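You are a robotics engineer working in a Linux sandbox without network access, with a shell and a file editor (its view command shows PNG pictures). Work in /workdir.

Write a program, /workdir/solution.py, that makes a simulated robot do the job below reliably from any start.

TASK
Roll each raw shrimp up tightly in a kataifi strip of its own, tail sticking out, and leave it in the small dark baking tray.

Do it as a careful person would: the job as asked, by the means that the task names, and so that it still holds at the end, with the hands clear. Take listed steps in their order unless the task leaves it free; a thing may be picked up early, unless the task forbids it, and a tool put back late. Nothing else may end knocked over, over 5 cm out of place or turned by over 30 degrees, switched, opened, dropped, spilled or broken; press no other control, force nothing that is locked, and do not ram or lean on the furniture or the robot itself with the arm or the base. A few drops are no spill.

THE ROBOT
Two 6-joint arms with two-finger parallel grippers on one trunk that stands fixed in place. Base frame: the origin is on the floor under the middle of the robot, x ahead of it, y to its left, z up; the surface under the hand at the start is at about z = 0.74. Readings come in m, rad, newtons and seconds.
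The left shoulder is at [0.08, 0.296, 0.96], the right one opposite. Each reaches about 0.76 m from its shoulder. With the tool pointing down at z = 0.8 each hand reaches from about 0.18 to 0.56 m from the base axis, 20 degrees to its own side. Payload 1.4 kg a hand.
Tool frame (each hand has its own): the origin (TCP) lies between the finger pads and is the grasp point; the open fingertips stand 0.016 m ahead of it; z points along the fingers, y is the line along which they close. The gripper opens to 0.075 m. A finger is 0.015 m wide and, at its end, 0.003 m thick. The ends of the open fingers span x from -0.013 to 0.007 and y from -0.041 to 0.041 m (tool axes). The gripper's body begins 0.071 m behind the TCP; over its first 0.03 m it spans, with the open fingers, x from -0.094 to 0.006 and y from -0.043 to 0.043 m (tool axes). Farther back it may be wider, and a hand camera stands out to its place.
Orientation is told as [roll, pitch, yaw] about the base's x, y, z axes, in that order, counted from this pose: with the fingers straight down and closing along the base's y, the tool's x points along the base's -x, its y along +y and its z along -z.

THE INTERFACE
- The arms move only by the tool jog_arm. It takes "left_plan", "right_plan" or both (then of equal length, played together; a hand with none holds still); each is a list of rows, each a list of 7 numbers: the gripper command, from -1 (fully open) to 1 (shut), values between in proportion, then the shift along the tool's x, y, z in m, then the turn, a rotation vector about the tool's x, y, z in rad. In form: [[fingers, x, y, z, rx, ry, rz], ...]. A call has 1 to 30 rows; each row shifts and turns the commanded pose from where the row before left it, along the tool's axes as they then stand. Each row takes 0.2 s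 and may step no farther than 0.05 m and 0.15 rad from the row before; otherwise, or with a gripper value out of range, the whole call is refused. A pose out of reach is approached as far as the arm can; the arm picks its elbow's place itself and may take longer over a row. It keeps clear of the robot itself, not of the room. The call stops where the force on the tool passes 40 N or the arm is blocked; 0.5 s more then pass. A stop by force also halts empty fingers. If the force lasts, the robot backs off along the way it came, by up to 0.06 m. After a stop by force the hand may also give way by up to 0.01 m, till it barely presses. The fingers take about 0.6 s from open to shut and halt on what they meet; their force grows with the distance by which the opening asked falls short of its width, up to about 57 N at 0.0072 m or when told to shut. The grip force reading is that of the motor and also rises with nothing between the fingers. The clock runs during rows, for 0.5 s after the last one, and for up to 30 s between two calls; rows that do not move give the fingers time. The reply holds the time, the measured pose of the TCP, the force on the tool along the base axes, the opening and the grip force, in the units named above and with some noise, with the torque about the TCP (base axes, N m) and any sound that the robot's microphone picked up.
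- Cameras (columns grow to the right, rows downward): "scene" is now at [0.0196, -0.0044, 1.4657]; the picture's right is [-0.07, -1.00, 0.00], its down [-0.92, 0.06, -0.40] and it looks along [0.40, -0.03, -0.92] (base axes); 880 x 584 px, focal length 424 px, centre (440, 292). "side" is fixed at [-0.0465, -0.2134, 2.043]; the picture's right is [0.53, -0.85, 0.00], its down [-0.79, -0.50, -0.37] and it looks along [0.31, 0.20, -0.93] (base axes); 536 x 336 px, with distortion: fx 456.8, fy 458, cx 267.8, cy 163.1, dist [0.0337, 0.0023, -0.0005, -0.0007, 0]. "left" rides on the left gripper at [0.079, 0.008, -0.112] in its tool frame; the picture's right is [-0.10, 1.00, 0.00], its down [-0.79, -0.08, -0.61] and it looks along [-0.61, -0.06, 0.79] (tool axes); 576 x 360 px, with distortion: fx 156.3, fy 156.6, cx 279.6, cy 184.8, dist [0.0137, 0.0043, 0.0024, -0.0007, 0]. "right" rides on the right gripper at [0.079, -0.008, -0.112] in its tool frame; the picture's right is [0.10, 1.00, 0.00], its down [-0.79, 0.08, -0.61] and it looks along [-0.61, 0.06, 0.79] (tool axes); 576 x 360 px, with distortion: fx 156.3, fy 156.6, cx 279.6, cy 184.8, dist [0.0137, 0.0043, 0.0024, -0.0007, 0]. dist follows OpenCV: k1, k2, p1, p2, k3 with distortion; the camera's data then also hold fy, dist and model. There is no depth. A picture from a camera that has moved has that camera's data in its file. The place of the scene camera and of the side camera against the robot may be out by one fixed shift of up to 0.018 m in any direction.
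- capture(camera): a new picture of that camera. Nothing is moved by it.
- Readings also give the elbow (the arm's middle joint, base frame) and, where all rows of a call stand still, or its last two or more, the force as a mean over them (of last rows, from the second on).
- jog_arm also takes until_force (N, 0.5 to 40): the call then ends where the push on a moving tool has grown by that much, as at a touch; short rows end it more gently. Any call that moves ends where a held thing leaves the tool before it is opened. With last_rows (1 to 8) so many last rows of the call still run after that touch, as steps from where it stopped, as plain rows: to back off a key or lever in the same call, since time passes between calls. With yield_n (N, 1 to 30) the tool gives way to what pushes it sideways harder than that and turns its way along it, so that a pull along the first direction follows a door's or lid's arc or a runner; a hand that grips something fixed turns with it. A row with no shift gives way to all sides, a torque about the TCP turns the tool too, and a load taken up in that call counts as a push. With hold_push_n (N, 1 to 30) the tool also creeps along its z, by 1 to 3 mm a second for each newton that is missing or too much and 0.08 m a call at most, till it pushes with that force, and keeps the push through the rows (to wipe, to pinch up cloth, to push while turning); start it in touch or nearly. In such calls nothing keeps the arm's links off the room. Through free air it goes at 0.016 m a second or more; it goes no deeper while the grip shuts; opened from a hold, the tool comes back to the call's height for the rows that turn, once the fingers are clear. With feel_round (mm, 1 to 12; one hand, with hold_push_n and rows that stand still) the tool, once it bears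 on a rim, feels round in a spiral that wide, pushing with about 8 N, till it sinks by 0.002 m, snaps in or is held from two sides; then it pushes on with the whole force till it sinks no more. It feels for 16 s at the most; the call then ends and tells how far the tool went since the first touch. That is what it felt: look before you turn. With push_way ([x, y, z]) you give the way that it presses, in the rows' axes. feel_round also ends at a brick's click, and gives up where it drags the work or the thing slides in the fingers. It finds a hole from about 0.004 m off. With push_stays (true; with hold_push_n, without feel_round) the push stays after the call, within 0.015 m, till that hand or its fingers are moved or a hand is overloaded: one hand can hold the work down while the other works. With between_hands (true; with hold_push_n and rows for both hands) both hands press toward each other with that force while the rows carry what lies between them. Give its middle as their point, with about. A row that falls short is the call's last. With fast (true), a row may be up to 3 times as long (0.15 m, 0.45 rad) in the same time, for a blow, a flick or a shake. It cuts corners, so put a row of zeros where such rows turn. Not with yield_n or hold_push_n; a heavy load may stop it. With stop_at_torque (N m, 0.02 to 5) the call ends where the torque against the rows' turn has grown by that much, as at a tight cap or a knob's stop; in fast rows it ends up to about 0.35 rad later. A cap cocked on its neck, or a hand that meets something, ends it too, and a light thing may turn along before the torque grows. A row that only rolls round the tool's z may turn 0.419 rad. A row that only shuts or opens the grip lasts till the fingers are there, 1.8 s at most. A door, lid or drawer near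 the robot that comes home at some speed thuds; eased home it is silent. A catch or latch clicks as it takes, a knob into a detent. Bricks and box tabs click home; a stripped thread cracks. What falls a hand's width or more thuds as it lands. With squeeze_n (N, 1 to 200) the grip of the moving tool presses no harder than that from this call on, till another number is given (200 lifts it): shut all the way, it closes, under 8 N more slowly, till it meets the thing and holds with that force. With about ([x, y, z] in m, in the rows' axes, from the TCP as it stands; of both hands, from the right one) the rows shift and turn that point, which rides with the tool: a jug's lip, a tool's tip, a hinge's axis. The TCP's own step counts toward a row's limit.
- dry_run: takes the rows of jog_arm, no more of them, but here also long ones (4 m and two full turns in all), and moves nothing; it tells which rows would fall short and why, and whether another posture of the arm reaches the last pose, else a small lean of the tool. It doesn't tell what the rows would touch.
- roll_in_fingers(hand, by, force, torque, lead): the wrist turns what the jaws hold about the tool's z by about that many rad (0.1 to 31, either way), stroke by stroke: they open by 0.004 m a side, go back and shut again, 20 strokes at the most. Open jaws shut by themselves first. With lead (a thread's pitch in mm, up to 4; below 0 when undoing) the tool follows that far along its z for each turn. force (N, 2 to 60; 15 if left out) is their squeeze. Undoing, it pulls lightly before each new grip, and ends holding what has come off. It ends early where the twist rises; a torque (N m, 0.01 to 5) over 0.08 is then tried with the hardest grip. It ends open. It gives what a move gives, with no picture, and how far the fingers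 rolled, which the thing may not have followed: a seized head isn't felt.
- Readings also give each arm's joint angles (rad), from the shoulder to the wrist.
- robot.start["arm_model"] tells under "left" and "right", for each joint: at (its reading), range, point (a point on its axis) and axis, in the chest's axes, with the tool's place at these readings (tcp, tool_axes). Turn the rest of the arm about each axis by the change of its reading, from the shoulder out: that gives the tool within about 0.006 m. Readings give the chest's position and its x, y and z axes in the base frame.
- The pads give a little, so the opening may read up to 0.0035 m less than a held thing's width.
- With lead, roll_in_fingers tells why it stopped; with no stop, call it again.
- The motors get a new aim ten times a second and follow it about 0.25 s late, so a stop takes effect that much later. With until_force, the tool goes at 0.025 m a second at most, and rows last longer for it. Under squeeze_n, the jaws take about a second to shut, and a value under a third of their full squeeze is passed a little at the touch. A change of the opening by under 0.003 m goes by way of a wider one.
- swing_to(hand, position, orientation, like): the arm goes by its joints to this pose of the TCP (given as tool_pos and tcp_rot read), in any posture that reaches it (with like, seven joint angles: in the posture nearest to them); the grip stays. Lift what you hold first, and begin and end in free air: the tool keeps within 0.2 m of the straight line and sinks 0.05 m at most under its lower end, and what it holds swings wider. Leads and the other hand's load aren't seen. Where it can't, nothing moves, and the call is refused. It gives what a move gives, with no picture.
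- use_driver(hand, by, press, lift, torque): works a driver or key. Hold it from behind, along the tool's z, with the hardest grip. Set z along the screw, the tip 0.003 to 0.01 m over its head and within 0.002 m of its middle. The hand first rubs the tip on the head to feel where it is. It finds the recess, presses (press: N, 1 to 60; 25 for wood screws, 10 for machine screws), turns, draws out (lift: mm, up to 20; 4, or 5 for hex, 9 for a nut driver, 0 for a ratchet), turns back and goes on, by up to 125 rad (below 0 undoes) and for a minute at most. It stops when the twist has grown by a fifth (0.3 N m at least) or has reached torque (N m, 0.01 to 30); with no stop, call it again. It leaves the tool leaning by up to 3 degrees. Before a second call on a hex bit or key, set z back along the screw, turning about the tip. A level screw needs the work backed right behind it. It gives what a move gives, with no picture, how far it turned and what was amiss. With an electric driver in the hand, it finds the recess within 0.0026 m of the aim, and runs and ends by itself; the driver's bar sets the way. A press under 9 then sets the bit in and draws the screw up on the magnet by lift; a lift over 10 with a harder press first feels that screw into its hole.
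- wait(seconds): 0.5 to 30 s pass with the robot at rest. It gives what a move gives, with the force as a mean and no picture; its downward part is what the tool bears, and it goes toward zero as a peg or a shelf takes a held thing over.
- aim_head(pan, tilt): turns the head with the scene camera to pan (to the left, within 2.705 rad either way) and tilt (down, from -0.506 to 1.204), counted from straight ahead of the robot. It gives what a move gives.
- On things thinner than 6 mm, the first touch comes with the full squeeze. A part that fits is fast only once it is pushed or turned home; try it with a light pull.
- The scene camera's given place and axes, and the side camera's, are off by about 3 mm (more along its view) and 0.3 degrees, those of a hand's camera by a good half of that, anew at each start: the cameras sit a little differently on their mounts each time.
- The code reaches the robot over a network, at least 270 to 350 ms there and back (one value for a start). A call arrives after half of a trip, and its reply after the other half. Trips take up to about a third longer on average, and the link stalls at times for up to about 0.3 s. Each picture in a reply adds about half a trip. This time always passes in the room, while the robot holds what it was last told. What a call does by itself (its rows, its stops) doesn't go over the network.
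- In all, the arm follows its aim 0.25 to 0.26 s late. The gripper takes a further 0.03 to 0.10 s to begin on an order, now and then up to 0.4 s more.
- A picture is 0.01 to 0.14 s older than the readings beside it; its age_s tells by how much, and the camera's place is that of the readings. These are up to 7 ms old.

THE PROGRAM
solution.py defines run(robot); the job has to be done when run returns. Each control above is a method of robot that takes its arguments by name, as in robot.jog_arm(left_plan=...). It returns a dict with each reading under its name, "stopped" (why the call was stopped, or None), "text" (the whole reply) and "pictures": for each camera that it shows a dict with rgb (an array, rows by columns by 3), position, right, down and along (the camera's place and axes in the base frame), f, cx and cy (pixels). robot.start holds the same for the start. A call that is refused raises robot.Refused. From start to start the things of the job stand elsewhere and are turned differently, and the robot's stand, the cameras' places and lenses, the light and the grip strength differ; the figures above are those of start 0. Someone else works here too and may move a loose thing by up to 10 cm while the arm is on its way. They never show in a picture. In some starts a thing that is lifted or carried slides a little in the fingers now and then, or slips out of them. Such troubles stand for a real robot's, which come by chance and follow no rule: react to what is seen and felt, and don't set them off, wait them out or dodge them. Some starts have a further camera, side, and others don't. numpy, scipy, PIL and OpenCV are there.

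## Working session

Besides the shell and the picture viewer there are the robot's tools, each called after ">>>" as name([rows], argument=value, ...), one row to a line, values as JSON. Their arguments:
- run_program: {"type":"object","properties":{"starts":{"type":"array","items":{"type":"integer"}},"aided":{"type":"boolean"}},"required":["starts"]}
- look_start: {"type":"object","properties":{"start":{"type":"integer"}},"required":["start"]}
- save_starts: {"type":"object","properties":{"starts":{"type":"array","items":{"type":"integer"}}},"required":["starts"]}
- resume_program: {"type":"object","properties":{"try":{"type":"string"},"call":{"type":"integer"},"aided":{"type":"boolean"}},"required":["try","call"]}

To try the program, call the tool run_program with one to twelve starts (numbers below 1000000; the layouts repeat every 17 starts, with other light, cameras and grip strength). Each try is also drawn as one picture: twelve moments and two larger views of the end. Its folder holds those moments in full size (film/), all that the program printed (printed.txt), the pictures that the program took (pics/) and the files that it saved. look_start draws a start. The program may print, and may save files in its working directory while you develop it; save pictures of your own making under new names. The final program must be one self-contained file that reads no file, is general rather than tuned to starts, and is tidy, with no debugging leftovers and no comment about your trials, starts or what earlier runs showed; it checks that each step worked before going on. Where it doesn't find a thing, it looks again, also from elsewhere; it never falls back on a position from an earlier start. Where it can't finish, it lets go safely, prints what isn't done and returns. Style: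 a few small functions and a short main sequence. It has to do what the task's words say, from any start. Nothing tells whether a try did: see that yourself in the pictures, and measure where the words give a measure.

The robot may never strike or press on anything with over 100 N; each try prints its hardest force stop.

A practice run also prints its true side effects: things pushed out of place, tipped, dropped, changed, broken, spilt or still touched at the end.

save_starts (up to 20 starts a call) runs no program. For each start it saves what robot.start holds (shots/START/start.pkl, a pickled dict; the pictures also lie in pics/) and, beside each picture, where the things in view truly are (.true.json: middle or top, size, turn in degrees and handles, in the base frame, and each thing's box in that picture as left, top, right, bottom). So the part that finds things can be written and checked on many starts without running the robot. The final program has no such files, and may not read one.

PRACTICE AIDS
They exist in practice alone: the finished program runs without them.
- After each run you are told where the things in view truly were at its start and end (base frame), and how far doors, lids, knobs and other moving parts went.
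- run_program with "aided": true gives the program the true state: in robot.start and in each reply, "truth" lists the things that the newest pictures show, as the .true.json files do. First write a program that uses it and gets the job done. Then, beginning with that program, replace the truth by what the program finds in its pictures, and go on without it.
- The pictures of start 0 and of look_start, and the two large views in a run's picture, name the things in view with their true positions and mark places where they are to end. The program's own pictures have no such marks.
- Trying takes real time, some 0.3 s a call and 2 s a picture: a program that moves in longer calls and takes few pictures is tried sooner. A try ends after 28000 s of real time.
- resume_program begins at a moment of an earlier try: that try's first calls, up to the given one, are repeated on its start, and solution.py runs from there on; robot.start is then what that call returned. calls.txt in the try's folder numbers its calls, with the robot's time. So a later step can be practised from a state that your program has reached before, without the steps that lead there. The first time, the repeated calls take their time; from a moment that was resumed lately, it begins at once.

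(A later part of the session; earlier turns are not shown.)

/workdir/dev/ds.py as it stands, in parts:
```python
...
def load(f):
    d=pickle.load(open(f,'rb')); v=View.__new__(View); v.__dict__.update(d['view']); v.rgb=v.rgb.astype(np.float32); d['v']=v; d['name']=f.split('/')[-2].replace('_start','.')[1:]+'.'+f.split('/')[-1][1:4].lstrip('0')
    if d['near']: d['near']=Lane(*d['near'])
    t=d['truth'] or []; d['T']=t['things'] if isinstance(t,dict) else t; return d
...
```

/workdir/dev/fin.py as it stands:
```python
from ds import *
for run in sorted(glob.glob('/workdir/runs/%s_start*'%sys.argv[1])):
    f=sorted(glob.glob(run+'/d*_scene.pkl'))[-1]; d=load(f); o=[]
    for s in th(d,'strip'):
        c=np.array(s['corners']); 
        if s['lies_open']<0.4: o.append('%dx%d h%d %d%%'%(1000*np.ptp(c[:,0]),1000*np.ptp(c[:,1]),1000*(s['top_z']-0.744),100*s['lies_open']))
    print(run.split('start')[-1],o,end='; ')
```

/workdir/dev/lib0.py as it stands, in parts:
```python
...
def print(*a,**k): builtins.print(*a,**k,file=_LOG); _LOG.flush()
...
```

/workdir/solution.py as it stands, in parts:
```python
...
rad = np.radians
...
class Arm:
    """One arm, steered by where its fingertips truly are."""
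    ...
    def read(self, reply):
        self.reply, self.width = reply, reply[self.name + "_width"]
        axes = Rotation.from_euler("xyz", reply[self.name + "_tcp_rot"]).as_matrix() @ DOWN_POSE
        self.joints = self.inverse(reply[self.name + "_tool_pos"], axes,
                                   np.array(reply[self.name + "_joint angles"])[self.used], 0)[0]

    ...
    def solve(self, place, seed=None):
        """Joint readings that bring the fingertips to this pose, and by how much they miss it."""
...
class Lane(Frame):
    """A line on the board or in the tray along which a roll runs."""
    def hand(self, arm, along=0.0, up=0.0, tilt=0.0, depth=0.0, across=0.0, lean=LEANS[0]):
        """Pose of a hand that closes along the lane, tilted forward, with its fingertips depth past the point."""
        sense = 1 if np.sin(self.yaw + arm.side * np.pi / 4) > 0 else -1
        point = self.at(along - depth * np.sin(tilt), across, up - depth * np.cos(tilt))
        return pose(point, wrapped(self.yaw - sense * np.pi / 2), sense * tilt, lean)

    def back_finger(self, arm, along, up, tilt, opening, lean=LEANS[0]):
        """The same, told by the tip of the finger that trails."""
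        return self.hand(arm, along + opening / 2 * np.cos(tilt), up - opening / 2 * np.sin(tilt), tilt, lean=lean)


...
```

```bash
cd /workdir; python3 dev/brief.py 047; cd dev; python3 fin.py 047
```

```text
13 cycles:10 STOP left  ['w 12 (row 12: joint 4 at its end (1 is at the s STOP left  ['w 2 (row 2: joint 4 at its end (1 is at the sho STOP left  ['w 2 (row 2: joint 4 at its end (1 is at the sho p STOP left  ['w 3 (row 3: joint 4 at its end (1 is at the sho STOP left  3  the force on the tool passed its limit at 45 N wr a125 r25 L138 fo a94 r35 L98 STOP left  ['w 14 (row 14: joint 4 at its end (1 is at the s pi9 a97 r41 L98 pi10 a99 r36 L98 pi16 a97 r30 L85 pi18 a99 r33 L84 STUCK the folded shrimp cannot be lifted STOP left  ['w 2 (row 2: joint 4 at its end (1 is at the sho p p wr a198 r30 L162 fo a286 r19 L162 STOP left  ['w 20 (row 20: joint 4 at its end (1 is at the s pi24 a300 r14 L157 ov a297 r14 L136 le a275 r17 L149 STOP left  ['w 12 (row 12: joint 4 at its end (1 is at the s pi25 a285 r11 L138 ov a342 r12 L128 le a314 r11 L135 [314 L135/138 g15 k32 o-12] [470 L111/112 g21 k21 o-5] [608 L75/75 g30 k24 o-2] [708 L45/46 g19 k31 o-8] [827 L10/16 g25 k34 o-8]
17 cycles:10 p wr a209 r26 L160 fo a237 r11 L160 pi25 a252 r11 L163 ov a301 r13 L149 le a306 r11 L156 [306 L156/168 g16 k13 o-14] [435 L129/127 g19 k11 o4] [546 L97/100 g21 k17 o9] [686 L58/60 g18 k23 o3] [800 L26/30 g20 k25 o6] [827 L15/19 g21 k29 o7] p0(w0.0) p STOP left  11  the force on the tool passed its limit at 50  STOP left  9  the force on the tool passed its limit at 46 N STOP left  17  the force on the tool passed its limit at 40  NONE shrimp 31 p p wr a185 r32 L159 fo a263 r22 L162 pi26 a268 r14 L159 ov a279 r14 L152 le a270 r15 L163 pi26 a280 r12 L158 ov a340 r12 L140 le a282 r12 L140 [282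 L140/174 g18 k34 o43] [382 L116/122 g15 k37 o31] [541 L72/78 g22 k43 o4] [717 L33/33 g18 k41 o17] [760 L18/18 g21 k44 o14] [827 L15/20 g20 k29 o7]
18 cycles:10 p p p wr a187 r44 L158 fo a272 r19 L162 pi25 a282 r15 L156 ov a343 r15 L147 le a318 r13 L150 [318 L149/155 g16 k17 o-24] [448 L121/120 g22 k16 o-15] [484 L108/114 g21 k21 o-33] [608 L78/81 g18 k21 o-18] [798 L24/26 g24 k28 o-24] [790 L24/25 g27 k30 o-32] p wr a183 r47 L162 fo a284 r19 L163 pi25 a299 r17 L160 ov a320 r17 L140 le a318 r18 L151 pi25 a318 r13 L147 ov a18 r14 L129 le a335 r13 L142 [335 L142/162 g13 k21 o-20] [461 L105/155 g26 k29 o-7] [575 L75/79 g19 k32 o1] [699 L48/53 g21 k30 o7] [841 L5/21 g31 k35 o8] [w+7 793 L24/24 g28 k29 o-32]
19 cycles:10 p p wr a189 r40 L159 fo a259 r19 L159 pi25 a290 r18 L160 ov a350 r16 L135 le a312 r16 L153 [312 L153/167 g15 k15 o11] [w-13 457 L118/126 g27 k17 o-4] [w+9 620 L75/84 g18 k22 o2] [725 L50/57 g20 k22 o6] [876 L6/19 g27 k25 o9] p wr a181 r52 L157 STOP left  9  the force on the tool passed its limit at 40 N fo a283 r28 L150 pi25 a282 r24 L145 ov a320 r27 L129 le a283 r27 L146 pi26 a284 r27 L141 ov a334 r24 L125 le a302 r22 L135 [302 L135/142 g16 k35 o13] [401 L104/107 g26 k44 o13] [553 L64/69 g18 k48 o16] [664 L32/39 g15 k54 o21] MISSED 3 [638 L29/30 g27 k63 o27] [655 L27/29 g21 k61 o23] [w-8 875 L6/16 g27 k25 o9]
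20 cycles:10 p wr a206 r33 L161 fo a283 r18 L163 pi25 a297 r14 L158 ov a348 r14 L149 le a348 r12 L150 [348 L150/157 g16 k10 o4] [515 L111/112 g20 k10 o-4] [648 L76/77 g17 k14 o3] [787 L38/39 g20 k17 o8] [873 L7/17 g20 k24 o9] p0(w24.1) p0(w23.8) p wr a210 r28 L164 fo a261 r16 L164 pi25 a265 r12 L165 ov a270 r11 L143 le a270 r13 L157 pi26 a285 r12 L150 ov a338 r13 L135 le a313 r12 L152 [313 L152/155 g15 k15 o-4] [440 L125/127 g20 k14 o9] [556 L93/97 g19 k19 o6] [750 L41/45 g19 k24 o1] [872 L5/16 g29 k27 o-0] [875 L8/18 g20 k23 o9]
21 cycles:10 p p wr a198 r28 L163 fo a270 r16 L162 pi25 a278 r11 L162 ov a333 r14 L146 le a285 r11 L155 [285 L155/171 g16 k18 o-20] [428 L131/133 g18 k11 o-10] [550 L98/103 g18 k15 o-10] [680 L62/69 g20 k20 o-10] [815 L25/32 g22 k22 o-14] [877 L6/21 g22 k24 o-12] p wr a199 r33 L160 fo a273 r19 L160 pi26 a289 r14 L155 ov a283 r13 L155 le a283 r16 L158 pi27 a284 r12 L144 ov a341 r12 L132 le a337 r13 L145 [337 L145/152 g14 k18 o-5] [478 L110/113 g24 k20 o-6] [w-5 622 L74/75 g22 k22 o2] [w+6 724 L44/50 g18 k28 o-5] [w-5 857 L2/17 g31 k34 o-7] [877 L7/20 g22 k23 o-12]
24 cycles:10 p p p p wr a190 r46 L157 fo a288 r19 L158 pi25 a301 r17 L154 ov a359 r17 L139 le a318 r17 L148 [317 L148/157 g16 k19 o17] [398 L127/132 g19 k22 o2] [528 L92/100 g21 k26 o5] [676 L56/58 g26 k27 o11] [815 L12/18 g24 k35 o8] p wr a187 r54 L154 fo a261 r25 L159 pi25 a289 r26 L151 ov a313 r26 L124 le a280 r26 L138 pi25 a291 r26 L135 ov a338 r22 L127 le a307 r19 L133 [307 L133/151 g14 k36 o-6] MISSED 0 NONE wall 46 NONE roll 47 NONE wall 48 NONE roll 49 NONE wall 50 NONE roll 51 NONE wall 52 NONE roll 53 STUCK the roll is not to be seen in the tray NONE wall 54 [429 L18/21 g25 k124 o8]
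27 cycles:10 p p wr a209 r33 L161 fo a275 r17 L161 pi25 a282 r14 L158 ov a334 r16 L148 le a338 r12 L148 [338 L148/155 g17 k14 o1] [458 L120/124 g20 k15 o-8] [585 L82/85 g21 k23 o4] [723 L50/53 g17 k22 o9] [838 L13/18 g24 k28 o10] p wr a204 r23 L161 fo a278 r15 L160 pi26 a281 r13 L159 ov a291 r12 L162 le a282 r14 L162 pi25 a282 r14 L157 ov a345 r13 L140 le a341 r12 L148 [341 L148/150 g14 k14 o-2] [467 L118/116 g22 k15 o-1] [557 L94/95 g19 k17 o5] [680 L58/60 g18 k24 o3] [819 L15/19 g24 k31 o-1] [838 L14/18 g24 k27 o10]
5 cycles:10 p p wr a205 r31 L163 fo a280 r17 L162 pi25 a282 r15 L163 ov a324 r14 L149 le a307 r13 L151 [307 L151/159 g16 k18 o-5] [444 L119/121 g24 k19 o-5] [568 L87/90 g20 k22 o-2] [683 L55/60 g18 k27 o-2] [816 L14/19 g25 k33 o2] p wr a199 r37 L162 fo a300 r21 L154 pi26 a299 r20 L154 ov a302 r19 L155 le a277 r20 L159 pi25 a290 r19 L155 ov a342 r18 L138 le a305 r14 L148 [304 L148/156 g15 k21 o-23] [445 L113/116 g26 k25 o-12] [584 L77/80 g20 k28 o6] [709 L40/43 g21 k36 o2] [847 L7/22 g22 k31 o3] [816 L13/19 g24 k34 o1]
6 cycles:10 p p p wr a207 r42 L166 fo a294 r25 L166 pi22 a295 r21 L158 ov a334 r19 L148 le a323 r16 L149 [323 L149/159 g16 k16 o-2] [w-4 372 L131/132 g27 k24 o-34] [532 L98/104 g17 k19 o-18] [639 L65/71 g18 k27 o-1] [705 L42/51 g21 k35 o-4] [893 L-7/21 g20 k33 o-14] p STOP right  ["ow 20 (row 20: the arm would meet the robot's  STOP right  ["ow 2 (row 2: the arm would meet the robot's bo wr a202 r48 L158 fo a287 r22 L161 pi25 a294 r19 L158 ov a297 r20 L140 le a255 r21 L148 pi27 a260 r11 L141 ov a330 r13 L119 le a220 r16 L128 [220 L128/131 g16 k58 o-3] [423 L73/93 g50 k70 o-37] MISSED 8 [w+17 449 L60/76 g68 k77 o-42] MISSED 12 [w+13 445 L59/73 g80 k79 o-43] MISSED 13 NONE roll 57 [468 L49/64 g74 k84 o-44] MISSED 0 NONE roll 61 NONE roll 63 [w-4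 477 L35/51 g43 k95 o-45] MISSED 17 NONE roll 67 NONE roll 69 [505 L21/33 g28 k103 o-47] [587 L0/28 g24 k104 o-46] [w-18 544 L-8/17 g20 k123 o-16]
8 cycles:10 p p wr a197 r20 L165 fo a180 r9 L165 pi21 a182 r22 L168 ov a229 r18 L156 le a266 r13 L157 [266 L157/166 g16 k20 o28] [310 L137/137 g15 k31 o29] [371 L119/118 g16 k36 o44] [510 L73/76 g30 k50 o16] [576 L52/57 g21 k55 o21] [713 L21/26 g18 k54 o19] MISSED 4 [670 L30/35 g23 k55 o25] [770 L4/19 g22 k55 o25] p wr a201 r33 L162 fo a282 r20 L163 pi26 a300 r16 L155 ov a300 r16 L163 le a289 r18 L165 pi25 a292 r17 L161 ov a345 r18 L146 le a304 r16 L149 [304 L149/153 g16 k20 o-5] [426 L117/121 g20 k25 o-7] [602 L73/78 g18 k28 o1] [706 L39/47 g18 k37 o-3] [827 L4/20 g22 k40 o-5] [771 L3/16 g22 k56 o25]
9 cycles:10 p p wr a208 r34 L162 fo a292 r16 L162 pi25 a294 r14 L155 ov a337 r12 L149 le a318 r11 L151 [318 L151/162 g16 k15 o6] [439 L122/126 g27 k17 o7] [579 L86/91 g21 k20 o-2] [716 L52/57 g22 k22 o1] [781 L31/36 g22 k25 o1] [862 L8/20 g21 k26 o2] p STOP left  4  the force on the tool passed its limit at 77 N wr a119 r54 L101 fo a115 r114 L90 p p p p p NONE end 56 NONE end 57 NONE end 58 NONE end 59 NONE end 60 STUCK the strip's end is not to be seen [142 L8/18 g21 k194 o2]
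13 ['41x36 h35 20%']; 17 ['78x35 h35 31%', '41x32 h36 20%']; 18 ['54x33 h34 25%', '71x37 h34 33%']; 19 ['68x45 h41 31%', '49x34 h36 22%']; 20 ['42x35 h35 22%', '50x30 h36 22%']; 21 ['44x35 h36 21%', '53x31 h34 22%']; 24 ['71x38 h35 28%']; 27 ['39x40 h34 21%', '49x33 h34 23%']; 5 ['56x33 h36 25%', '42x35 h34 21%']; 6 ['76x30 h40 32%', '51x37 h39 23%']; 8 ['43x38 h36 21%', '74x36 h39 28%']; 9 ['68x15 h241 11%', '48x31 h35 21%']; 
```

```bash
cd /workdir/runs; head -c 2500 047_start13/log.txt; echo; echo ----; sed -n '/^t[0-9]/,$p' 047_start9/log.txt | head -c 1800; echo ----;  sed -n '/^t[0-9]/,$p' 047_start19/log.txt | head -c 1200; head -4 047_start19/log.txt;  head -4 047_start9/log.txt
```

```text
{'cycles': 10}
cal left 615 [-0.8 -0.2  0.2 -6.9 -0.2  0.4] [-1.1  2.4 -2.5] high 3.9 [0.19 0.27 4.71]
STOP left  ['w 12 (row 12: joint 4 at its end (1 is at the shoulder); short by 0.01 m and 0.035 rad)']
cal right 585 [-0.4  0.2  0.5  3.8 -0.7  2. ] [-3.8  5.5 -0.9] high 4.0 [0.2  0.29 4.47]
STOP left  ['w 2 (row 2: joint 4 at its end (1 is at the shoulder); short by 0.006 m and 0.035 rad)']
way -1 t72
STOP left  ['w 2 (row 2: joint 4 at its end (1 is at the shoulder); short by 0.004 m and 0.017 rad)']
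pick left [-43.   0.  10.] floor 0.3 z6.1 w20.9 w20.9
z0.1 F2 s0,-2,16.0 n230 | z47.9 F-1 s0,-2,12.0 n230
laid [63. -2.] w75 tip65,60 s63,-1,12 y0 a80 r65 o3 L166,3,-1
again [7. 8.] -3.0
STOP left  ['w 3 (row 3: joint 4 at its end (1 is at the shoulder); short by 0.01 m and 0.035 rad)']
pinch floor -4.9
held left -5 10 over-224 W0.0 w0 tip30,2 s73,-4,12 y0 a80 r65 o3 L166,3,-1
again [-7. -9.] -9.0
STOP left stopped in row 3 (left hand): the force on the tool passed its limit at 45 N (the readings []
pinch floor 1.8
held left -5 10 over-221 W3.1 w3 tip2,15 s82,-9,12 y-1 a80 r65 o7 L154,7,-1
wrapped 40 W3.0 w3 tip79,29 s97,-9,12 y-2 a125 r25 o10 L138,6,-1
folded w75 tip67,53 s139,-22,10 y-21 a94 r35 o27 L98,20,-1
STOP left  ['w 14 (row 14: joint 4 at its end (1 is at the shoulder); short by 0.011 m and 0.035 rad)']
tray floor -3.5
carry right [-5.  0. 42. 15.] floor -1.3
pinched w9 tip6,8 s46,-17,11 y-21 a97 r41 o25 L98,20,0
pinched w10 tip4,7 s41,-15,11 y-21 a99 r36 o24 L98,20,0
pinched w16 tip10,7 s32,-23,13 y-24 a97 r30 o33 L85,29,1
pinched w18 tip5,7 s27,-24,13 y-17 a99 r33 o33 L84,35,2
STUCK the folded shrimp cannot be lifted
STOP left  ['w 2 (row 2: joint 4 at its end (1 is at the shoulder); short by 0.009 m and 0.035 rad)']
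pick left [-110.    0.   10.] floor 1.0 z4.9 w20.5 w20.4
z-0.4 F2 s1,-1,18.0 n231 | z48.5 F-2 s-4,-1,12.0 n231
laid [74. -4.] w75 tip69,60 s71,2,12 y3 a82 r75 o3 L157,7,-1
pick left [-89.   0.  10.] floor -1.0 z5.5 w20.2 w20.2
z-1.2 F0 s0,-6,14.0 n231 | z49.9 F-1 s1,-7,12.0 n231
laid [68.  1.] w75 tip69,62 s67,8,12 y1 a81 r70 o-2 L161,1,-1
again [-3. -0.] -3.0
pinch floor -0.4
held left -5 5 over-215 W2.0 w2 tip9,2 s68,12,12 y1 a90 r62 o-4 L161,0,-1
wrapped 40 W2.0 w2 tip80,41 s68,12,12 y1 a198 r30 o-3 L162,0,-1
folded w75 tip67,60 s67,12,12 y0 a286 r19 o-3 L162,0,-1
STOP left  ['w 20 (row 20: joint 4 at its end (1 is at the shoulder); short by 0.006 m and 0.035 rad)']
tray floor -4.6
carry left [ -5. -20. -10.  10.] floor -0.7
pin
----
t386
pick left [90.  0. 10.] floor -3.7 z7.4 w20.5 w20.5
z0.4 F1 s4,1,15.0 n231 | z48.4 F-2 s4,0,13.0 n231
laid [65.  6.] w74 tip63,60 s60,0,13 y0 a80 r67 o-5 L165,-2,-1
again [ 6. 10.] -3.0
STOP left stopped in row 4 (left hand): the force on the tool passed its limit at 77 N (the readings ["w 4 (row 4: the arm can't take that pose from this posture; short by 0.006 m and 0.017 rad)"]
pinch floor -4.0
held left -5 10 over-222 W2.2 w2 tip9,9 s50,2,13 y-7 a87 r55 o3 L169,-5,1
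wrapped 40 W2.0 w2 tip75,41 s108,-9,11 y-24 a119 r54 o10 L101,3,1
folded w75 tip62,66 s119,-15,10 y-38 a115 r114 o14 L90,8,1
again [-15. -34.] -30.0
pick left [-89.   0.  10.] floor -0.2 z6.0 w20.3 w20.3
z1.7 F1 s5,-5,30.0 n217 | z49.2 F-1 s5,-12,30.0 n216
laid [ 82. -45.] w75 tip79,61 s89,-25,11 y-23 a126 r80 o-14 L22,-197,-16
pick left [-102.    0.   10.] floor -1.0 z6.0 w16.3 w16.3
z0.3 F2 s5,-26,15.0 n207 | z50.7 F-2 s4,-28,14.0 n214
laid [74. -8.] w75 tip75,62 s73,10,14 y-4 a135 r68 o-48 L41,-226,-16
pick left [-93.   0.  10.] floor -1.0 z6.3 w18.2 w18.2
z-0.1 F2 s4,-19,14.0 n214 | z50.4 F-2 s9,-24,14.0 n220
laid [ 78. -17.] w75 tip81,63 s74,4,10 y0 a134 r68 o-38 L48,-222,-12
pick left [-90.   0.  10.] floor -1.0 z5.7 w18.0 w18.0
z1.6 F1 s3,-19,16.0 n205 | z53.1 F0 s6,-23,14.0 n218
laid [ 78. -11.] w75 tip84,66 s79,4,15 y-3 a137 r68 o-46 L55,-218,-21
pick right [90.  0. 10.] floor -1.0 z6.0 w18.5 w18.5
z-0.0 F1 s-1,-22,15.0 n32 | z50.3 F-2 s1,-22,10.0 n32
NONE end 56
laid [69. -0.] w75 tip70,62 s68,22,10 y0 a270 r116 o315 L105,300,-17
NONE end 57
NONE end 58
NONE end 59
NONE end 60
STUCK the strip's end is not to be seen
check
lean 0
c w+0 s7,-2 l18 r16.5 T g21 z18 a142 L8,1 i-10 o2 y1
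----
t343
pick left [18.  0. 10.] floor -0.8 z5.5 w20.9 w20.9
z-1.1 F0 s-2,7,16.0 n230 | z52.8 F0 s-4,7,13.0 n230
laid [71.  2.] w75 tip72,63 s68,6,13 y0 a79 r73 o-4 L158,-1,1
again [3. 6.] 6.0
held left -40 5 over20 W2.2 w2 tip17,9 s70,11,13 y0 a97 r66 o-4 L159,-1,1
wrapped 0 W2.2 w2 tip77,49 s72,11,13 y1 a181 r52 o-6 L157,-1,1
STOP left stopped in row 9 (left hand): the force on the tool passed its limit at 40 N (the readings []
folded w75 tip71,57 s80,12,13 y-2 a283 r28 o-3 L150,-2,1
tray floor 0.2
carry left [-15.   0.  20.  15.] floor -0.8
pinched w25 tip5,8 s1,-1,13 y-2 a282 r24 o-2 L145,-2,2
over w26 tip15,27 s25,-5,31 y9 a320 r27 o-1 L129,7,1
down w26 tip-1,15 s8,-3,19 y9 a300 r24 o3 L141,1,1
left w60 tip13,43 s3,-5,13 y8 a283 r27 o4 L146,4,1
carry right [-15.   0.  42.  15.] floor 0.3
pinched w26 tip3,7 s1,2,13 y2 a284 r27 o1 L141,4,1
over w26 tip29,26 s35,2,29 y2 a334 r24 o1 L125,1,11
down w26 tip8,18 s15,1,21 y2 a326 r22 o0 L130,1,1
left w60 tip37,39 s9,1,15 y5 a302 r22 o1 L135,1,1
lean 15
c w-1 s2,-15 l142 r13.5 T g16 z15 a302 L135,1 i1 o13 y7
  rode 22 w34 tip21,14 s17,21,19 y14 a349 r15 o-0 L116,-1,1
  back w26 tip18,18 s25,13,24 y7 a44 r17 o-0 L99,-6,1
c w-2 s17,0 l107 r1{'cycles': 10}
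cal left 538 [-0.   0.   0.2 -1.4  0.8 -3.6] [ 0.5 -4.4 -1.2] high 2.5 [0.17 0.26 4.56]
cal right 610 [-0.4 -0.1 -0.1 -0.4 -0.  -1.9] [ 6.7  3.2 -0.6] high -0.1 [0.2  0.29 4.46]
way 1 t74
{'cycles': 10}
cal left 589 [-0.5  0.3  0.5  3.  -0.2 -1.9] [-3.2 -1.1  0.9] high 5.2 [0.2  0.27 4.44]
cal right 579 [-0.3 -0.1  0.1 -0.9  2.1 -2.4] [-2.8 -0.4 -0.7] high 0.7 [0.22 0.31 4.44]
way -1 t75
```

```bash
cd /workdir/runs; ls 047_start9 | head -30; grep -n -i "force on the tool\|short" 047_start9/calls.txt | head; sed -n 1,5p 047_start9/calls.txt | cut -c1-300; cat ../dev/fake.py; python3 - <<'E'
import pickle,numpy as np
s=pickle.load(open('/workdir/shots/9/start.pkl','rb'))
for k in ('left','right'):
    m=s['arm_model'][k]; print(np.round(np.degrees(m['range'])), np.round(np.degrees(m['at'])))
E
```

```text
calls.txt
d001_scene.pkl
d002_scene.pkl
d003_scene.pkl
d004_shrimp.pkl
d005_shrimp.pkl
d006_shrimp.pkl
d007_shrimp.pkl
d008_end.pkl
d009_end.pkl
d010_shrimp.pkl
d011_roll.pkl
d012_scene.pkl
d013_wall.pkl
d014_wall.pkl
d015_roll.pkl
d016_wall.pkl
d017_roll.pkl
d018_wall.pkl
d019_roll.pkl
d020_wall.pkl
d021_roll.pkl
d022_wall.pkl
d023_roll.pkl
d024_wall.pkl
d025_roll.pkl
d026_wall.pkl
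d027_roll.pkl
d029_scene.pkl
d030_shrimp.pkl
1 2.7 s jog_arm
2 5.0 s jog_arm
3 6.5 s aim_head
4 6.8 s capture
5 12.2 s jog_arm
"""kinematic stand-in for the robot: catches slips of the pen before a real run"""
import pickle,sys,json,glob,os,numpy as np
from scipy.spatial.transform import Rotation as Rot
sys.path.insert(0,'/workdir/dev'); from lib0 import Kin,rot,rv,rpy_of
class Fake:
    is_fake=True
    class Refused(Exception): pass
    def __init__(s,n):
        s.start=pickle.load(open(f'/workdir/shots/{n}/start.pkl','rb')); T={}
        for f in glob.glob(f'/workdir/shots/{n}/pics/*.true.json'):
            for t in json.load(open(f))['things']: T[(t['name'],tuple(t.get('centre',t.get('top'))))]=t
        s.start['truth']=list(T.values()); s.st=dict(s.start); s.t=0; s.bad=[]
        s.K={h:Kin(s.start['arm_model'][h],np.array(s.start['chest position'])) for h in('left','right')}
        s.c={h:(np.array(s.start[h+'_tool_pos']),rot(s.start[h+'_tcp_rot'])) for h in s.K}
    def jog_arm(s,left_plan=None,right_plan=None,**kw):
        for h,pl in(('left',left_plan),('right',right_plan)):
            if pl is None: continue
            assert 1<=len(pl)<=30; p,R=s.c[h]; q=s.st[h+'_joint angles']
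            for r in pl:
                assert -1<=r[0]<=1 and np.linalg.norm(r[1:4])<=(0.15 if kw.get("fast") else 0.05) and np.linalg.norm(r[4:])<=0.15,r
                p=p+R@r[1:4]; R=R@rv(r[4:]); q,e=s.K[h].ik(p,R,q)
                if e>1e-3: s.bad.append((h,np.round(p,2).tolist(),round(e*1000)))
            s.c[h]=p,R; s.st.update({h+'_joint angles':list(q),h+'_tool_pos':list(p),h+'_tcp_rot':list(rpy_of(R)),h+'_width':max(0.025 if r[0]==1 else 0.002,(1-r[0])/2*0.075)}); s.t+=0.2*len(pl)+0.8
        s.st.update({h+'_wrist_force':[0,0,20*(s.c[h][0][2]<0.778)] for h in s.c}); s.st['time_s']=s.t; s.st['text']=''; return dict(s.st)
    def capture(s,camera):
        c=dict(s.start['pictures'][camera])
        if camera in s.c:
            p0,R0=np.array(s.start[camera+'_tool_pos']),rot(s.start[camera+'_tcp_rot']); p,R=s.c[camera]; Q=R@R0.T
            c['position']=p+Q@(c['position']-p0)
            for k in('right','down','along'): c[k]=Q@c[k]
        return {'pictures':{camera:c},'truth':s.start['truth'],'text':'','stopped':None}
    def aim_head(s,**k): return dict(s.st)
    def wait(s,**k): return dict(s.st)
if __name__=='__main__':
    os.makedirs('/tmp/f',exist_ok=True); os.chdir('/tmp/f')
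    for n in sys.argv[1:]:
        g={}; exec(open('/workdir/solution.py').read(),g); r=Fake(int(n)); g['run'](r); print("==",n,"time",round(r.t),"|".join(l.strip() for l in open("log.txt") if any(k in l for k in ("way","wrapped","held","carry","STUCK","Error","File"))).replace(" floor","").replace("  "," ")[:600].replace(' 0.0','').replace(' w20.0','').replace('.','').replace('pick','p').replace('carry','c').replace('right','R').replace('left','L'),len(r.bad) or '',max(r.bad,key=lambda b:b[2],default=''))
[[-148.  173.]
 [ -88.  118.]
 [   0.    0.]
 [   2.  175.]
 [ -88.   88.]
 [   2.  178.]
 [-118.  118.]] [19. 18.  0. 89. 72. 90. 19.]
[[-148.  173.]
 [ -88.  118.]
 [   0.    0.]
 [   2.  175.]
 [ -88.   88.]
 [   2.  178.]
 [-118.  118.]] [42. 13.  0. 85. 81. 90. 42.]
```

```bash
cd /workdir/dev; cat stub.py | head -40; cat > /tmp/q.py <<'E'
import pickle,sys,glob,os,numpy as np
os.chdir('/tmp/f'); g={}; exec(open('/workdir/solution.py').read(),g); globals().update(g)
class R: pass
for st,err,base,after in ((9,[-0.5,0.3,0.5,3.,-0.2,-1.9],[-3.2,-1.1,0.9],390),(13,[-0.8,-0.2,0.2,-6.9,-0.2,0.4],[-1.1,2.4,-2.5],0)):
    r=R(); r.start=pickle.load(open(f'/workdir/shots/{st}/start.pkl','rb')); a=Arm(r,'left'); a.error[:6]=rad(err); a.error[6:9]=np.array(base)/1000
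    n=0
    for f in sorted(glob.glob(f'/workdir/runs/047_start{st}/d*_end.pkl')):
        d=pickle.load(open(f,'rb'))
        if d['t']<after: continue
        n+=1
        if n>3: break
        lane=Lane(*d['found']); print(f[-12:],d['t'],lane.point,np.degrees(lane.yaw))
        for p in (lane.hand(a,0.01,0.05,rad(-5)),lane.back_finger(a,-0.008,0.02,rad(-5),0.022),lane.back_finger(a,-0.008,0.0,rad(-5),0.022)):
            q,m=a.solve(p); print('   ',p[:3],np.degrees(q).round(1),round(m*1000,1))
E
python3 /tmp/q.py
```

```text
def find_board(view):
    bd=things(SPY[0],'board')[0]; return Frame([*bd['centre'][:2],BOARD_Z],wrapped(rad(bd['yaw']+90),np.pi))
def find_strips(view,board):
    return [Frame([*k.mean(0)[:2],BOARD_Z],np.arctan2(*(k[1]-k[0])[1::-1])) for k in {tuple(strip_ends(s).mean(0).round(2)):strip_ends(s) for s in things(SPY[0],'strip')}.values()]
def find_tray(view,board):
    t=things(SPY[0],'tray')[0]; return Frame([*t.get('centre',t.get('top'))[:2],TRAY_FLOOR_Z],wrapped(rad(t['yaw']+90),np.pi))
_used=[]
def find_bare_shrimps(view,board):
    c=sorted(things(SPY[0],'raw'),key=lambda t:t['centre'][0])[len(_used)%2:]; _used.append(1)
    return [(0.7,Frame([*grip_point(t)[:2],COUNTER_Z+0.003],rad(t['yaw']))) for t in c]
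def find_shrimp(view,near,swing): return near
def find_end(view,lane): return lane
def find_roll(view,near,radius):
    r=Lane(near.point,near.yaw); _N[0]+=1; r.loose=0.05*(_N[0]%3); r.aside=0; return r
def find_wall(view,wall,middle): return wall
def strip_white(view,strips): return np.zeros(3)
Arm.learn_from=lambda a,v,b: (a.sightings.append((a.joints,v)),100)[1]
d032_end.pkl 437.0 [ 0.4823 -0.0045  0.762 ] 180.0556132821911
    [ 0.4723 -0.0045  0.812 ] [ 37.1  70.   27.5  76.7  79.2 -50.8] 0.1
    [ 0.4794 -0.0045  0.783 ] [ 36.7  73.3  27.5  73.5  79.2 -51.3] 0.9
    [ 0.4794 -0.0045  0.763 ] [ 36.7  73.3  31.9  69.   79.2 -51.3] 0.0
d033_end.pkl 441.0 [ 0.4913 -0.0055  0.762 ] 180.0556132821911
    [ 0.4813 -0.0055  0.812 ] [ 36.6  75.3  27.5  79.3  79.2 -51.3] 59.7
    [ 0.4884 -0.0055  0.783 ] [ 36.2  78.8  27.5  79.3  79.2 -51.8] 75.1
    [ 0.4884 -0.0055  0.763 ] [ 36.2  79.2  27.5  75.6  79.2 -51.8] 53.6
d036_end.pkl 470.1 [ 0.5063 -0.0015  0.762 ] 180.0556132821911
    [ 0.4963 -0.0015  0.812 ] [ 35.3  79.8  27.5  79.3  79.2 -52.6] 105.1
    [ 0.5034 -0.0015  0.783 ] [ 34.9  83.2  27.5  79.3  79.2 -53. ] 119.5
    [ 0.5034 -0.0015  0.763 ] [ 34.9  84.4  27.5  79.3  79.2 -53. ] 118.0
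d006_end.pkl 109.4 [0.4688 0.0472 0.762 ] 178.04008744473003
    [0.4588 0.0476 0.812 ] [ 31.6  68.5  32.7  85.2  79.  -61.1] 0.0
    [0.4658 0.0473 0.783 ] [ 31.2  72.3  31.7  82.5  79.  -61.5] 0.0
    [0.4658 0.0473 0.763 ] [ 31.2  72.8  35.2  78.4  79.  -61.5] 0.0
d007_end.pkl 113.3 [0.4787 0.0439 0.762 ] 178.04008744473003
    [0.4687 0.0442 0.812 ] [ 31.3  75.7  27.8  89.2  79.  -61.3] 50.8
    [0.4757 0.044  0.783 ] [ 31.   79.5  27.8  89.2  79.  -61.7] 69.3
    [0.4757 0.044  0.763 ] [ 31.   80.2  27.8  86.5  79.  -61.7] 52.9
d009_end.pkl 129.8 [0.4756 0.042  0.762 ] 178.04008744473003
    [0.4656 0.0423 0.812 ] [ 31.7  74.7  27.8  89.2  79.  -61. ] 41.2
    [0.4727 0.0421 0.783 ] [ 31.3  78.6  27.8  89.2  79.  -61.4] 60.3
    [0.4727 0.0421 0.763 ] [ 31.3  79.   27.8  84.9  79.  -61.4] 35.5
```

```bash
cd /workdir/runs; echo 24; sed -n '/^t[0-9]/,$p' 047_start24/log.txt | head -c 1700; echo; echo ---- 6; sed -n '/^t[0-9]/,$p' 047_start6/log.txt | head -c 1900; echo; echo ---- 17;  sed -n '/^t[0-9]/,$p' 047_start17/log.txt | head -c 2300; echo; echo --- 8; head -c 1100 047_start8/log.txt
```

```text
24
t417
pick left [20.  0. 10.] floor 3.4 z4.9 w21.5 w21.2
z-1.2 F2 s-6,2,13.0 n230 | z46.9 F-2 s-6,1,13.0 n230
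laid [71.  3.] w74 tip67,59 s62,1,13 y1 a79 r72 o-5 L160,-1,1
again [-3. -3.] 0.0
held left -40 5 over16 W2.0 w2 tip13,7 s63,8,13 y2 a94 r65 o-5 L160,-1,1
wrapped 10 W2.0 w2 tip80,51 s69,7,13 y0 a187 r54 o-7 L154,1,1
folded w75 tip71,61 s64,8,13 y3 a261 r25 o-3 L159,-0,1
tray floor -0.9
carry left [-15.   0.   5.  10.] floor -0.2
pinched w25 tip6,7 s-1,6,13 y1 a289 r26 o-4 L151,-0,1
over w25 tip13,26 s15,14,32 y8 a313 r26 o-1 L124,-1,2
down w25 tip-0,15 s3,13,21 y8 a310 r25 o-1 L131,1,5
left w60 tip4,48 s-4,15,13 y-1 a280 r26 o-4 L138,-1,5
carry right [-15. -20.  42.  10.] floor -0.4
pinched w25 tip7,7 s2,11,13 y0 a291 r26 o-3 L135,0,5
over w25 tip28,24 s34,14,28 y-1 a338 r22 o-4 L127,-8,7
down w25 tip9,17 s16,12,22 y-1 a330 r20 o-4 L128,-5,2
left w60 tip37,39 s11,11,18 y0 a307 r19 o-3 L133,-4,2
lean 10
c w+1 s-1,5 l151 r13.5 T g14 z17 a307 L133,1 i-3 o-6 y0
  rode 22 w31 tip25,12 s-32,32,14 y-9 a46 r13 o-2 L103,-12,2
MISSED 0
NONE wall 46
NONE roll 47
NONE wall 48
NONE roll 49
NONE wall 50
NONE roll 51
NONE wall 52
NONE roll 53
STUCK the roll is not to be seen in the tray
check
lean 0
NONE wall 54
c w+0 s52,-17 l21 r16.5 T g25 z18 a69 L18,2 i-18 o8 y-15

---- 6
t415
pick left [-100.    0.   10.] floor 5.5 z6.3 w20.5 w20.5
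z1.6 F4 s-2,-4,12.0 n230 | z49.6 F-2 s-0,-6,13.0 n230
laid [70. -3.] w75 tip68,62 s69,-5,13 y0 a78 r69 o-3 L162,-1,1
STOP right  ["ow 20 (row 20: the arm would meet the robot's body; short by 0.004 m and 0.017 rad)"]
again [-10.   5.] 3.0
STOP right  ["ow 2 (row 2: the arm would meet the robot's body; short by 0.003 m and 0.0 rad)"]
held right -40 25 over15 W1.8 w2 tip14,11 s68,-10,13 y0 a94 r62 o-2 L162,-1,1
wrapped 29 W1.8 w2 tip85,50 s73,-10,13 y3 a202 r48 o-0 L158,-1,1
folded w75 tip71,63 s69,-10,12 y0 a287 r22 o-6 L161,-1,1
tray floor -1.2
carry left [-15.   0. -10.  10.] floor 1.9
pinched w25 tip5,7 s2,-12,10 y0 a294 r19 o-5 L158,-0,-1
over w25 tip14,26 s7,-6,30 y6 a297 r20 o-2 L140,3,1
down w25 tip2,15 s-4,-4,19 y6 a289 r21 o-0 L151,1,1
left w60 tip0,19 s-2,-2,12 y5 a255 r21 o-1 L148,-2,1
carry right [-15.   0.  42.  10.] floor 0.2
pinched w27 tip6,8 s-5,-4,16 y4 a260 r11 o0 L141,-0,1
over w28 tip28,24 s28,-5,31 y2 a330 r13 o1 L119,13,2
down w28 tip10,17 s10,-6,24 y2 a331 r13 o0 L124,13,2
left w60 tip37,40 s5,1,13 y0 a220 r16 o-2 L128,5,2
lean 0
c w-1 s6,1 l131 r13.5 T g16 z12 a220 L128,1 i2 o-3 y2
  rode 22 w31 tip25,11 s14,2,32 y-4 a321 r31 o3 L106,8,2
  back w25 tip19,15 s29,3,30 y-9 a29 r23 o4 L85,10,2
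c w+1 s22,13 l93 r13.6 T g50 z20 a63 L73,1 i0 o-37 y-19
  rode 22 w31 tip23,14 s43,-10,15 y-21 a83 r20 o8 L61,17,2
MISSED 8
c w+17 s44,11 l76 r13.6 T g68 z15 a89 L60,1 i1 o-42 y-26
  rode 22 w31 tip20,19 s33,-7,13 y-19 a110 r23 o8 L53,20,2
MISSED 12
c w+13 s58,19 l73 r13.6 T g80 z15 a85 L59,1 i2 o-43 y-28
  rode 22 w32 tip28,20 s35,-20,13 y-21 a125 r17 o3 L39,27,2
MISSED 13
NONE roll 57
c w-3 s78,13 l64 r13.6 T g74 z14 a108 L49,1 i1 o-44 y-32
  rode 22 w31 tip18,17 s36,-13,14 y-32 a100 r15 o13 L38,26,4
MISSED 0
NONE roll 61
NONE roll 63
c w-4 s113,17 l51 r13.6 T g43 z14 a117 L35,2 i-4 o-45 y-29
  r
---- 17
t336
pick left [-75.   0.  10.] floor -5.9 z6.6 w0.0 w0.0
pick left [37.  0. 10.] floor -5.3 z5.6 w20.6 w20.6
STOP left stopped in row 11 (left hand): the force on the tool passed its limit at 50 N (the reading []
STOP left stopped in row 9 (left hand): the force on the tool passed its limit at 46 N (the readings []
STOP left stopped in row 17 (left hand): the force on the tool passed its limit at 40 N (the reading []
z77.7 F1 s-5,-2,104.0 n231 | STOP left stopped in row 11 (left hand): the force on the tool passed its limit at 43 N (the reading []
z87.7 F3 s17,-5,-12.0 n231
NONE shrimp 31
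laid None w29 tip-67,99 s-85,-161,-12 y67 a262 r90 o167 L320,186,-1
pick left [-28.   0.  10.] floor -7.0 z6.9 w20.8 w20.6
z1.4 F1 s-7,18,17.0 n231 | z51.1 F-2 s-16,17,8.0 n231
laid [ 49. -46.] w75 tip44,63 s60,-18,8 y-1 a82 r50 o19 L178,61,-1
pick left [-94.   0.  10.] floor -1.0 z5.2 w17.4 w17.4
z1.0 F2 s-8,-27,13.0 n231 | z51.6 F-1 s-9,-28,11.0 n231
laid [64.  2.] w75 tip67,63 s74,28,11 y-2 a81 r66 o-27 L162,15,-1
again [4. 0.] 3.0
pinch floor -1.2
held left -5 5 over-185 W1.9 w2 tip11,2 s73,31,11 y-2 a80 r60 o-26 L162,15,-1
wrapped 40 W1.8 w2 tip76,41 s76,30,10 y-4 a185 r32 o-31 L159,16,-1
folded w75 tip64,61 s74,31,10 y-4 a263 r22 o-27 L162,15,-1
tray floor -1.9
carry left [-10. -20. -10.  10.] floor -0.5
pinched w26 tip4,6 s8,17,10 y-3 a268 r14 o-23 L159,23,-1
over w25 tip16,27 s16,7,32 y3 a279 r14 o-23 L152,3,1
down w25 tip3,15 s3,4,20 y3 a278 r14 o-21 L165,6,1
left w60 tip-6,49 s6,1,10 y-8 a270 r15 o-24 L163,9,1
carry right [-5.  0. 42. 10.] floor 1.7
pinched w26 tip7,7 s10,9,9 y-4 a280 r12 o-22 L158,9,-1
over w26 tip22,26 s28,7,32 y-8 a340 r12 o-23 L140,26,15
down w26 tip5,17 s11,7,23 y-8 a343 r12 o-23 L147,21,3
left w60 tip33,41 s18,6,15 y-9 a282 r12 o-20 L140,22,3
lean 0
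c w-2 s7,-2 l174 r13.5 T g18 z13 a282 L140,1 i-18 o43 y9
  rode 22 w32 tip23,14 s21,11,18 y-9 a350 r13 o-19 L126,24,3
  back w25 tip15,16 s20,9,23 y1 a36 r13 o-19 L113,23,3
c w+1 s7,17 l122 r13.5 T g15 z21 a22 L116,1 i-20 o31 y4
  rode 22 w31 tip26,16 s28,-12,19 y14 a111 r11 o-19 L90,26,3
  back w27 tip16,16 s20,2,17 y12 a191 r13 o-23 L73,16,3
c w+0 s13,7 l78 r14.7 T g22 z14 a181 L72,1 i-22 o4 y-10
  rode 24 w34 tip30,16 s31,-1,13 y-1 a296 r11 o-24 L47,14,3
  back w28 tip20,18 s23,1,19 y-11 a21 r1
--- 8
{'cycles': 10}
cal left 609 [-0.5 -0.   0.2 -2.5  1.3  0.9] [ 5.4  7.8 -0.7] high 2.1 [0.2  0.26 4.55]
cal right 590 [-0.6 -0.1  0.  -1.4 -0.3 -1.4] [ 6.   8.7 -0.9] high 1.5 [0.21 0.29 4.45]
way -1 t75
pick left [-123.    0.   10.] floor -4.5 z5.9 w20.9 w20.9
z0.1 F1 s-9,-9,12.0 n231 | z49.3 F-2 s-7,-11,10.0 n231
pick right [ 5.  0. 10.] floor 1.0 z6.3 w20.5 w20.5
z0.5 F1 s-7,-10,15.0 n230 | z48.4 F-2 s-6,-10,13.0 n230
laid [66.  3.] w75 tip67,60 s74,13,13 y4 a80 r66 o-4 L164,-2,-1
again [-4.  3.] 3.0
pinch floor 0.1
held right -5 5 over-213 W2.2 w2 tip7,3 s73,9,13 y4 a80 r63 o-3 L164,-2,-1
wrapped 40 W2.2 w2 tip77,40 s72,9,12 y3 a197 r20 o7 L165,-2,-1
folded w75 tip65,61 s72,9,13 y3 a180 r9 o9 L165,-2,-1
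tray floor -1.0
carry right [-5.  0. 42. 10.] floor -0.3
pinched w21 tip4,7 s11,7,11 y0 a182 r22 o8 L168,-16,-1
over w21 tip26,24 s27,3,28 y2 a229 r18 o6 L156,-14,10
down w21 tip7,15 s8,2,18 y3 a230 r17 o6 L155,-12,18
left w60 tip36,36 s5,2,13 y5 a266 r13 o4 L157,-12,18
lean 0
c w-3 s13,-6 l166 r13.5 T g16 z12 a266 L157,17 i-2 o28 y6
  rode 22 w29 tip23,12 s15,14,14 y11 a300 r10 o3
```

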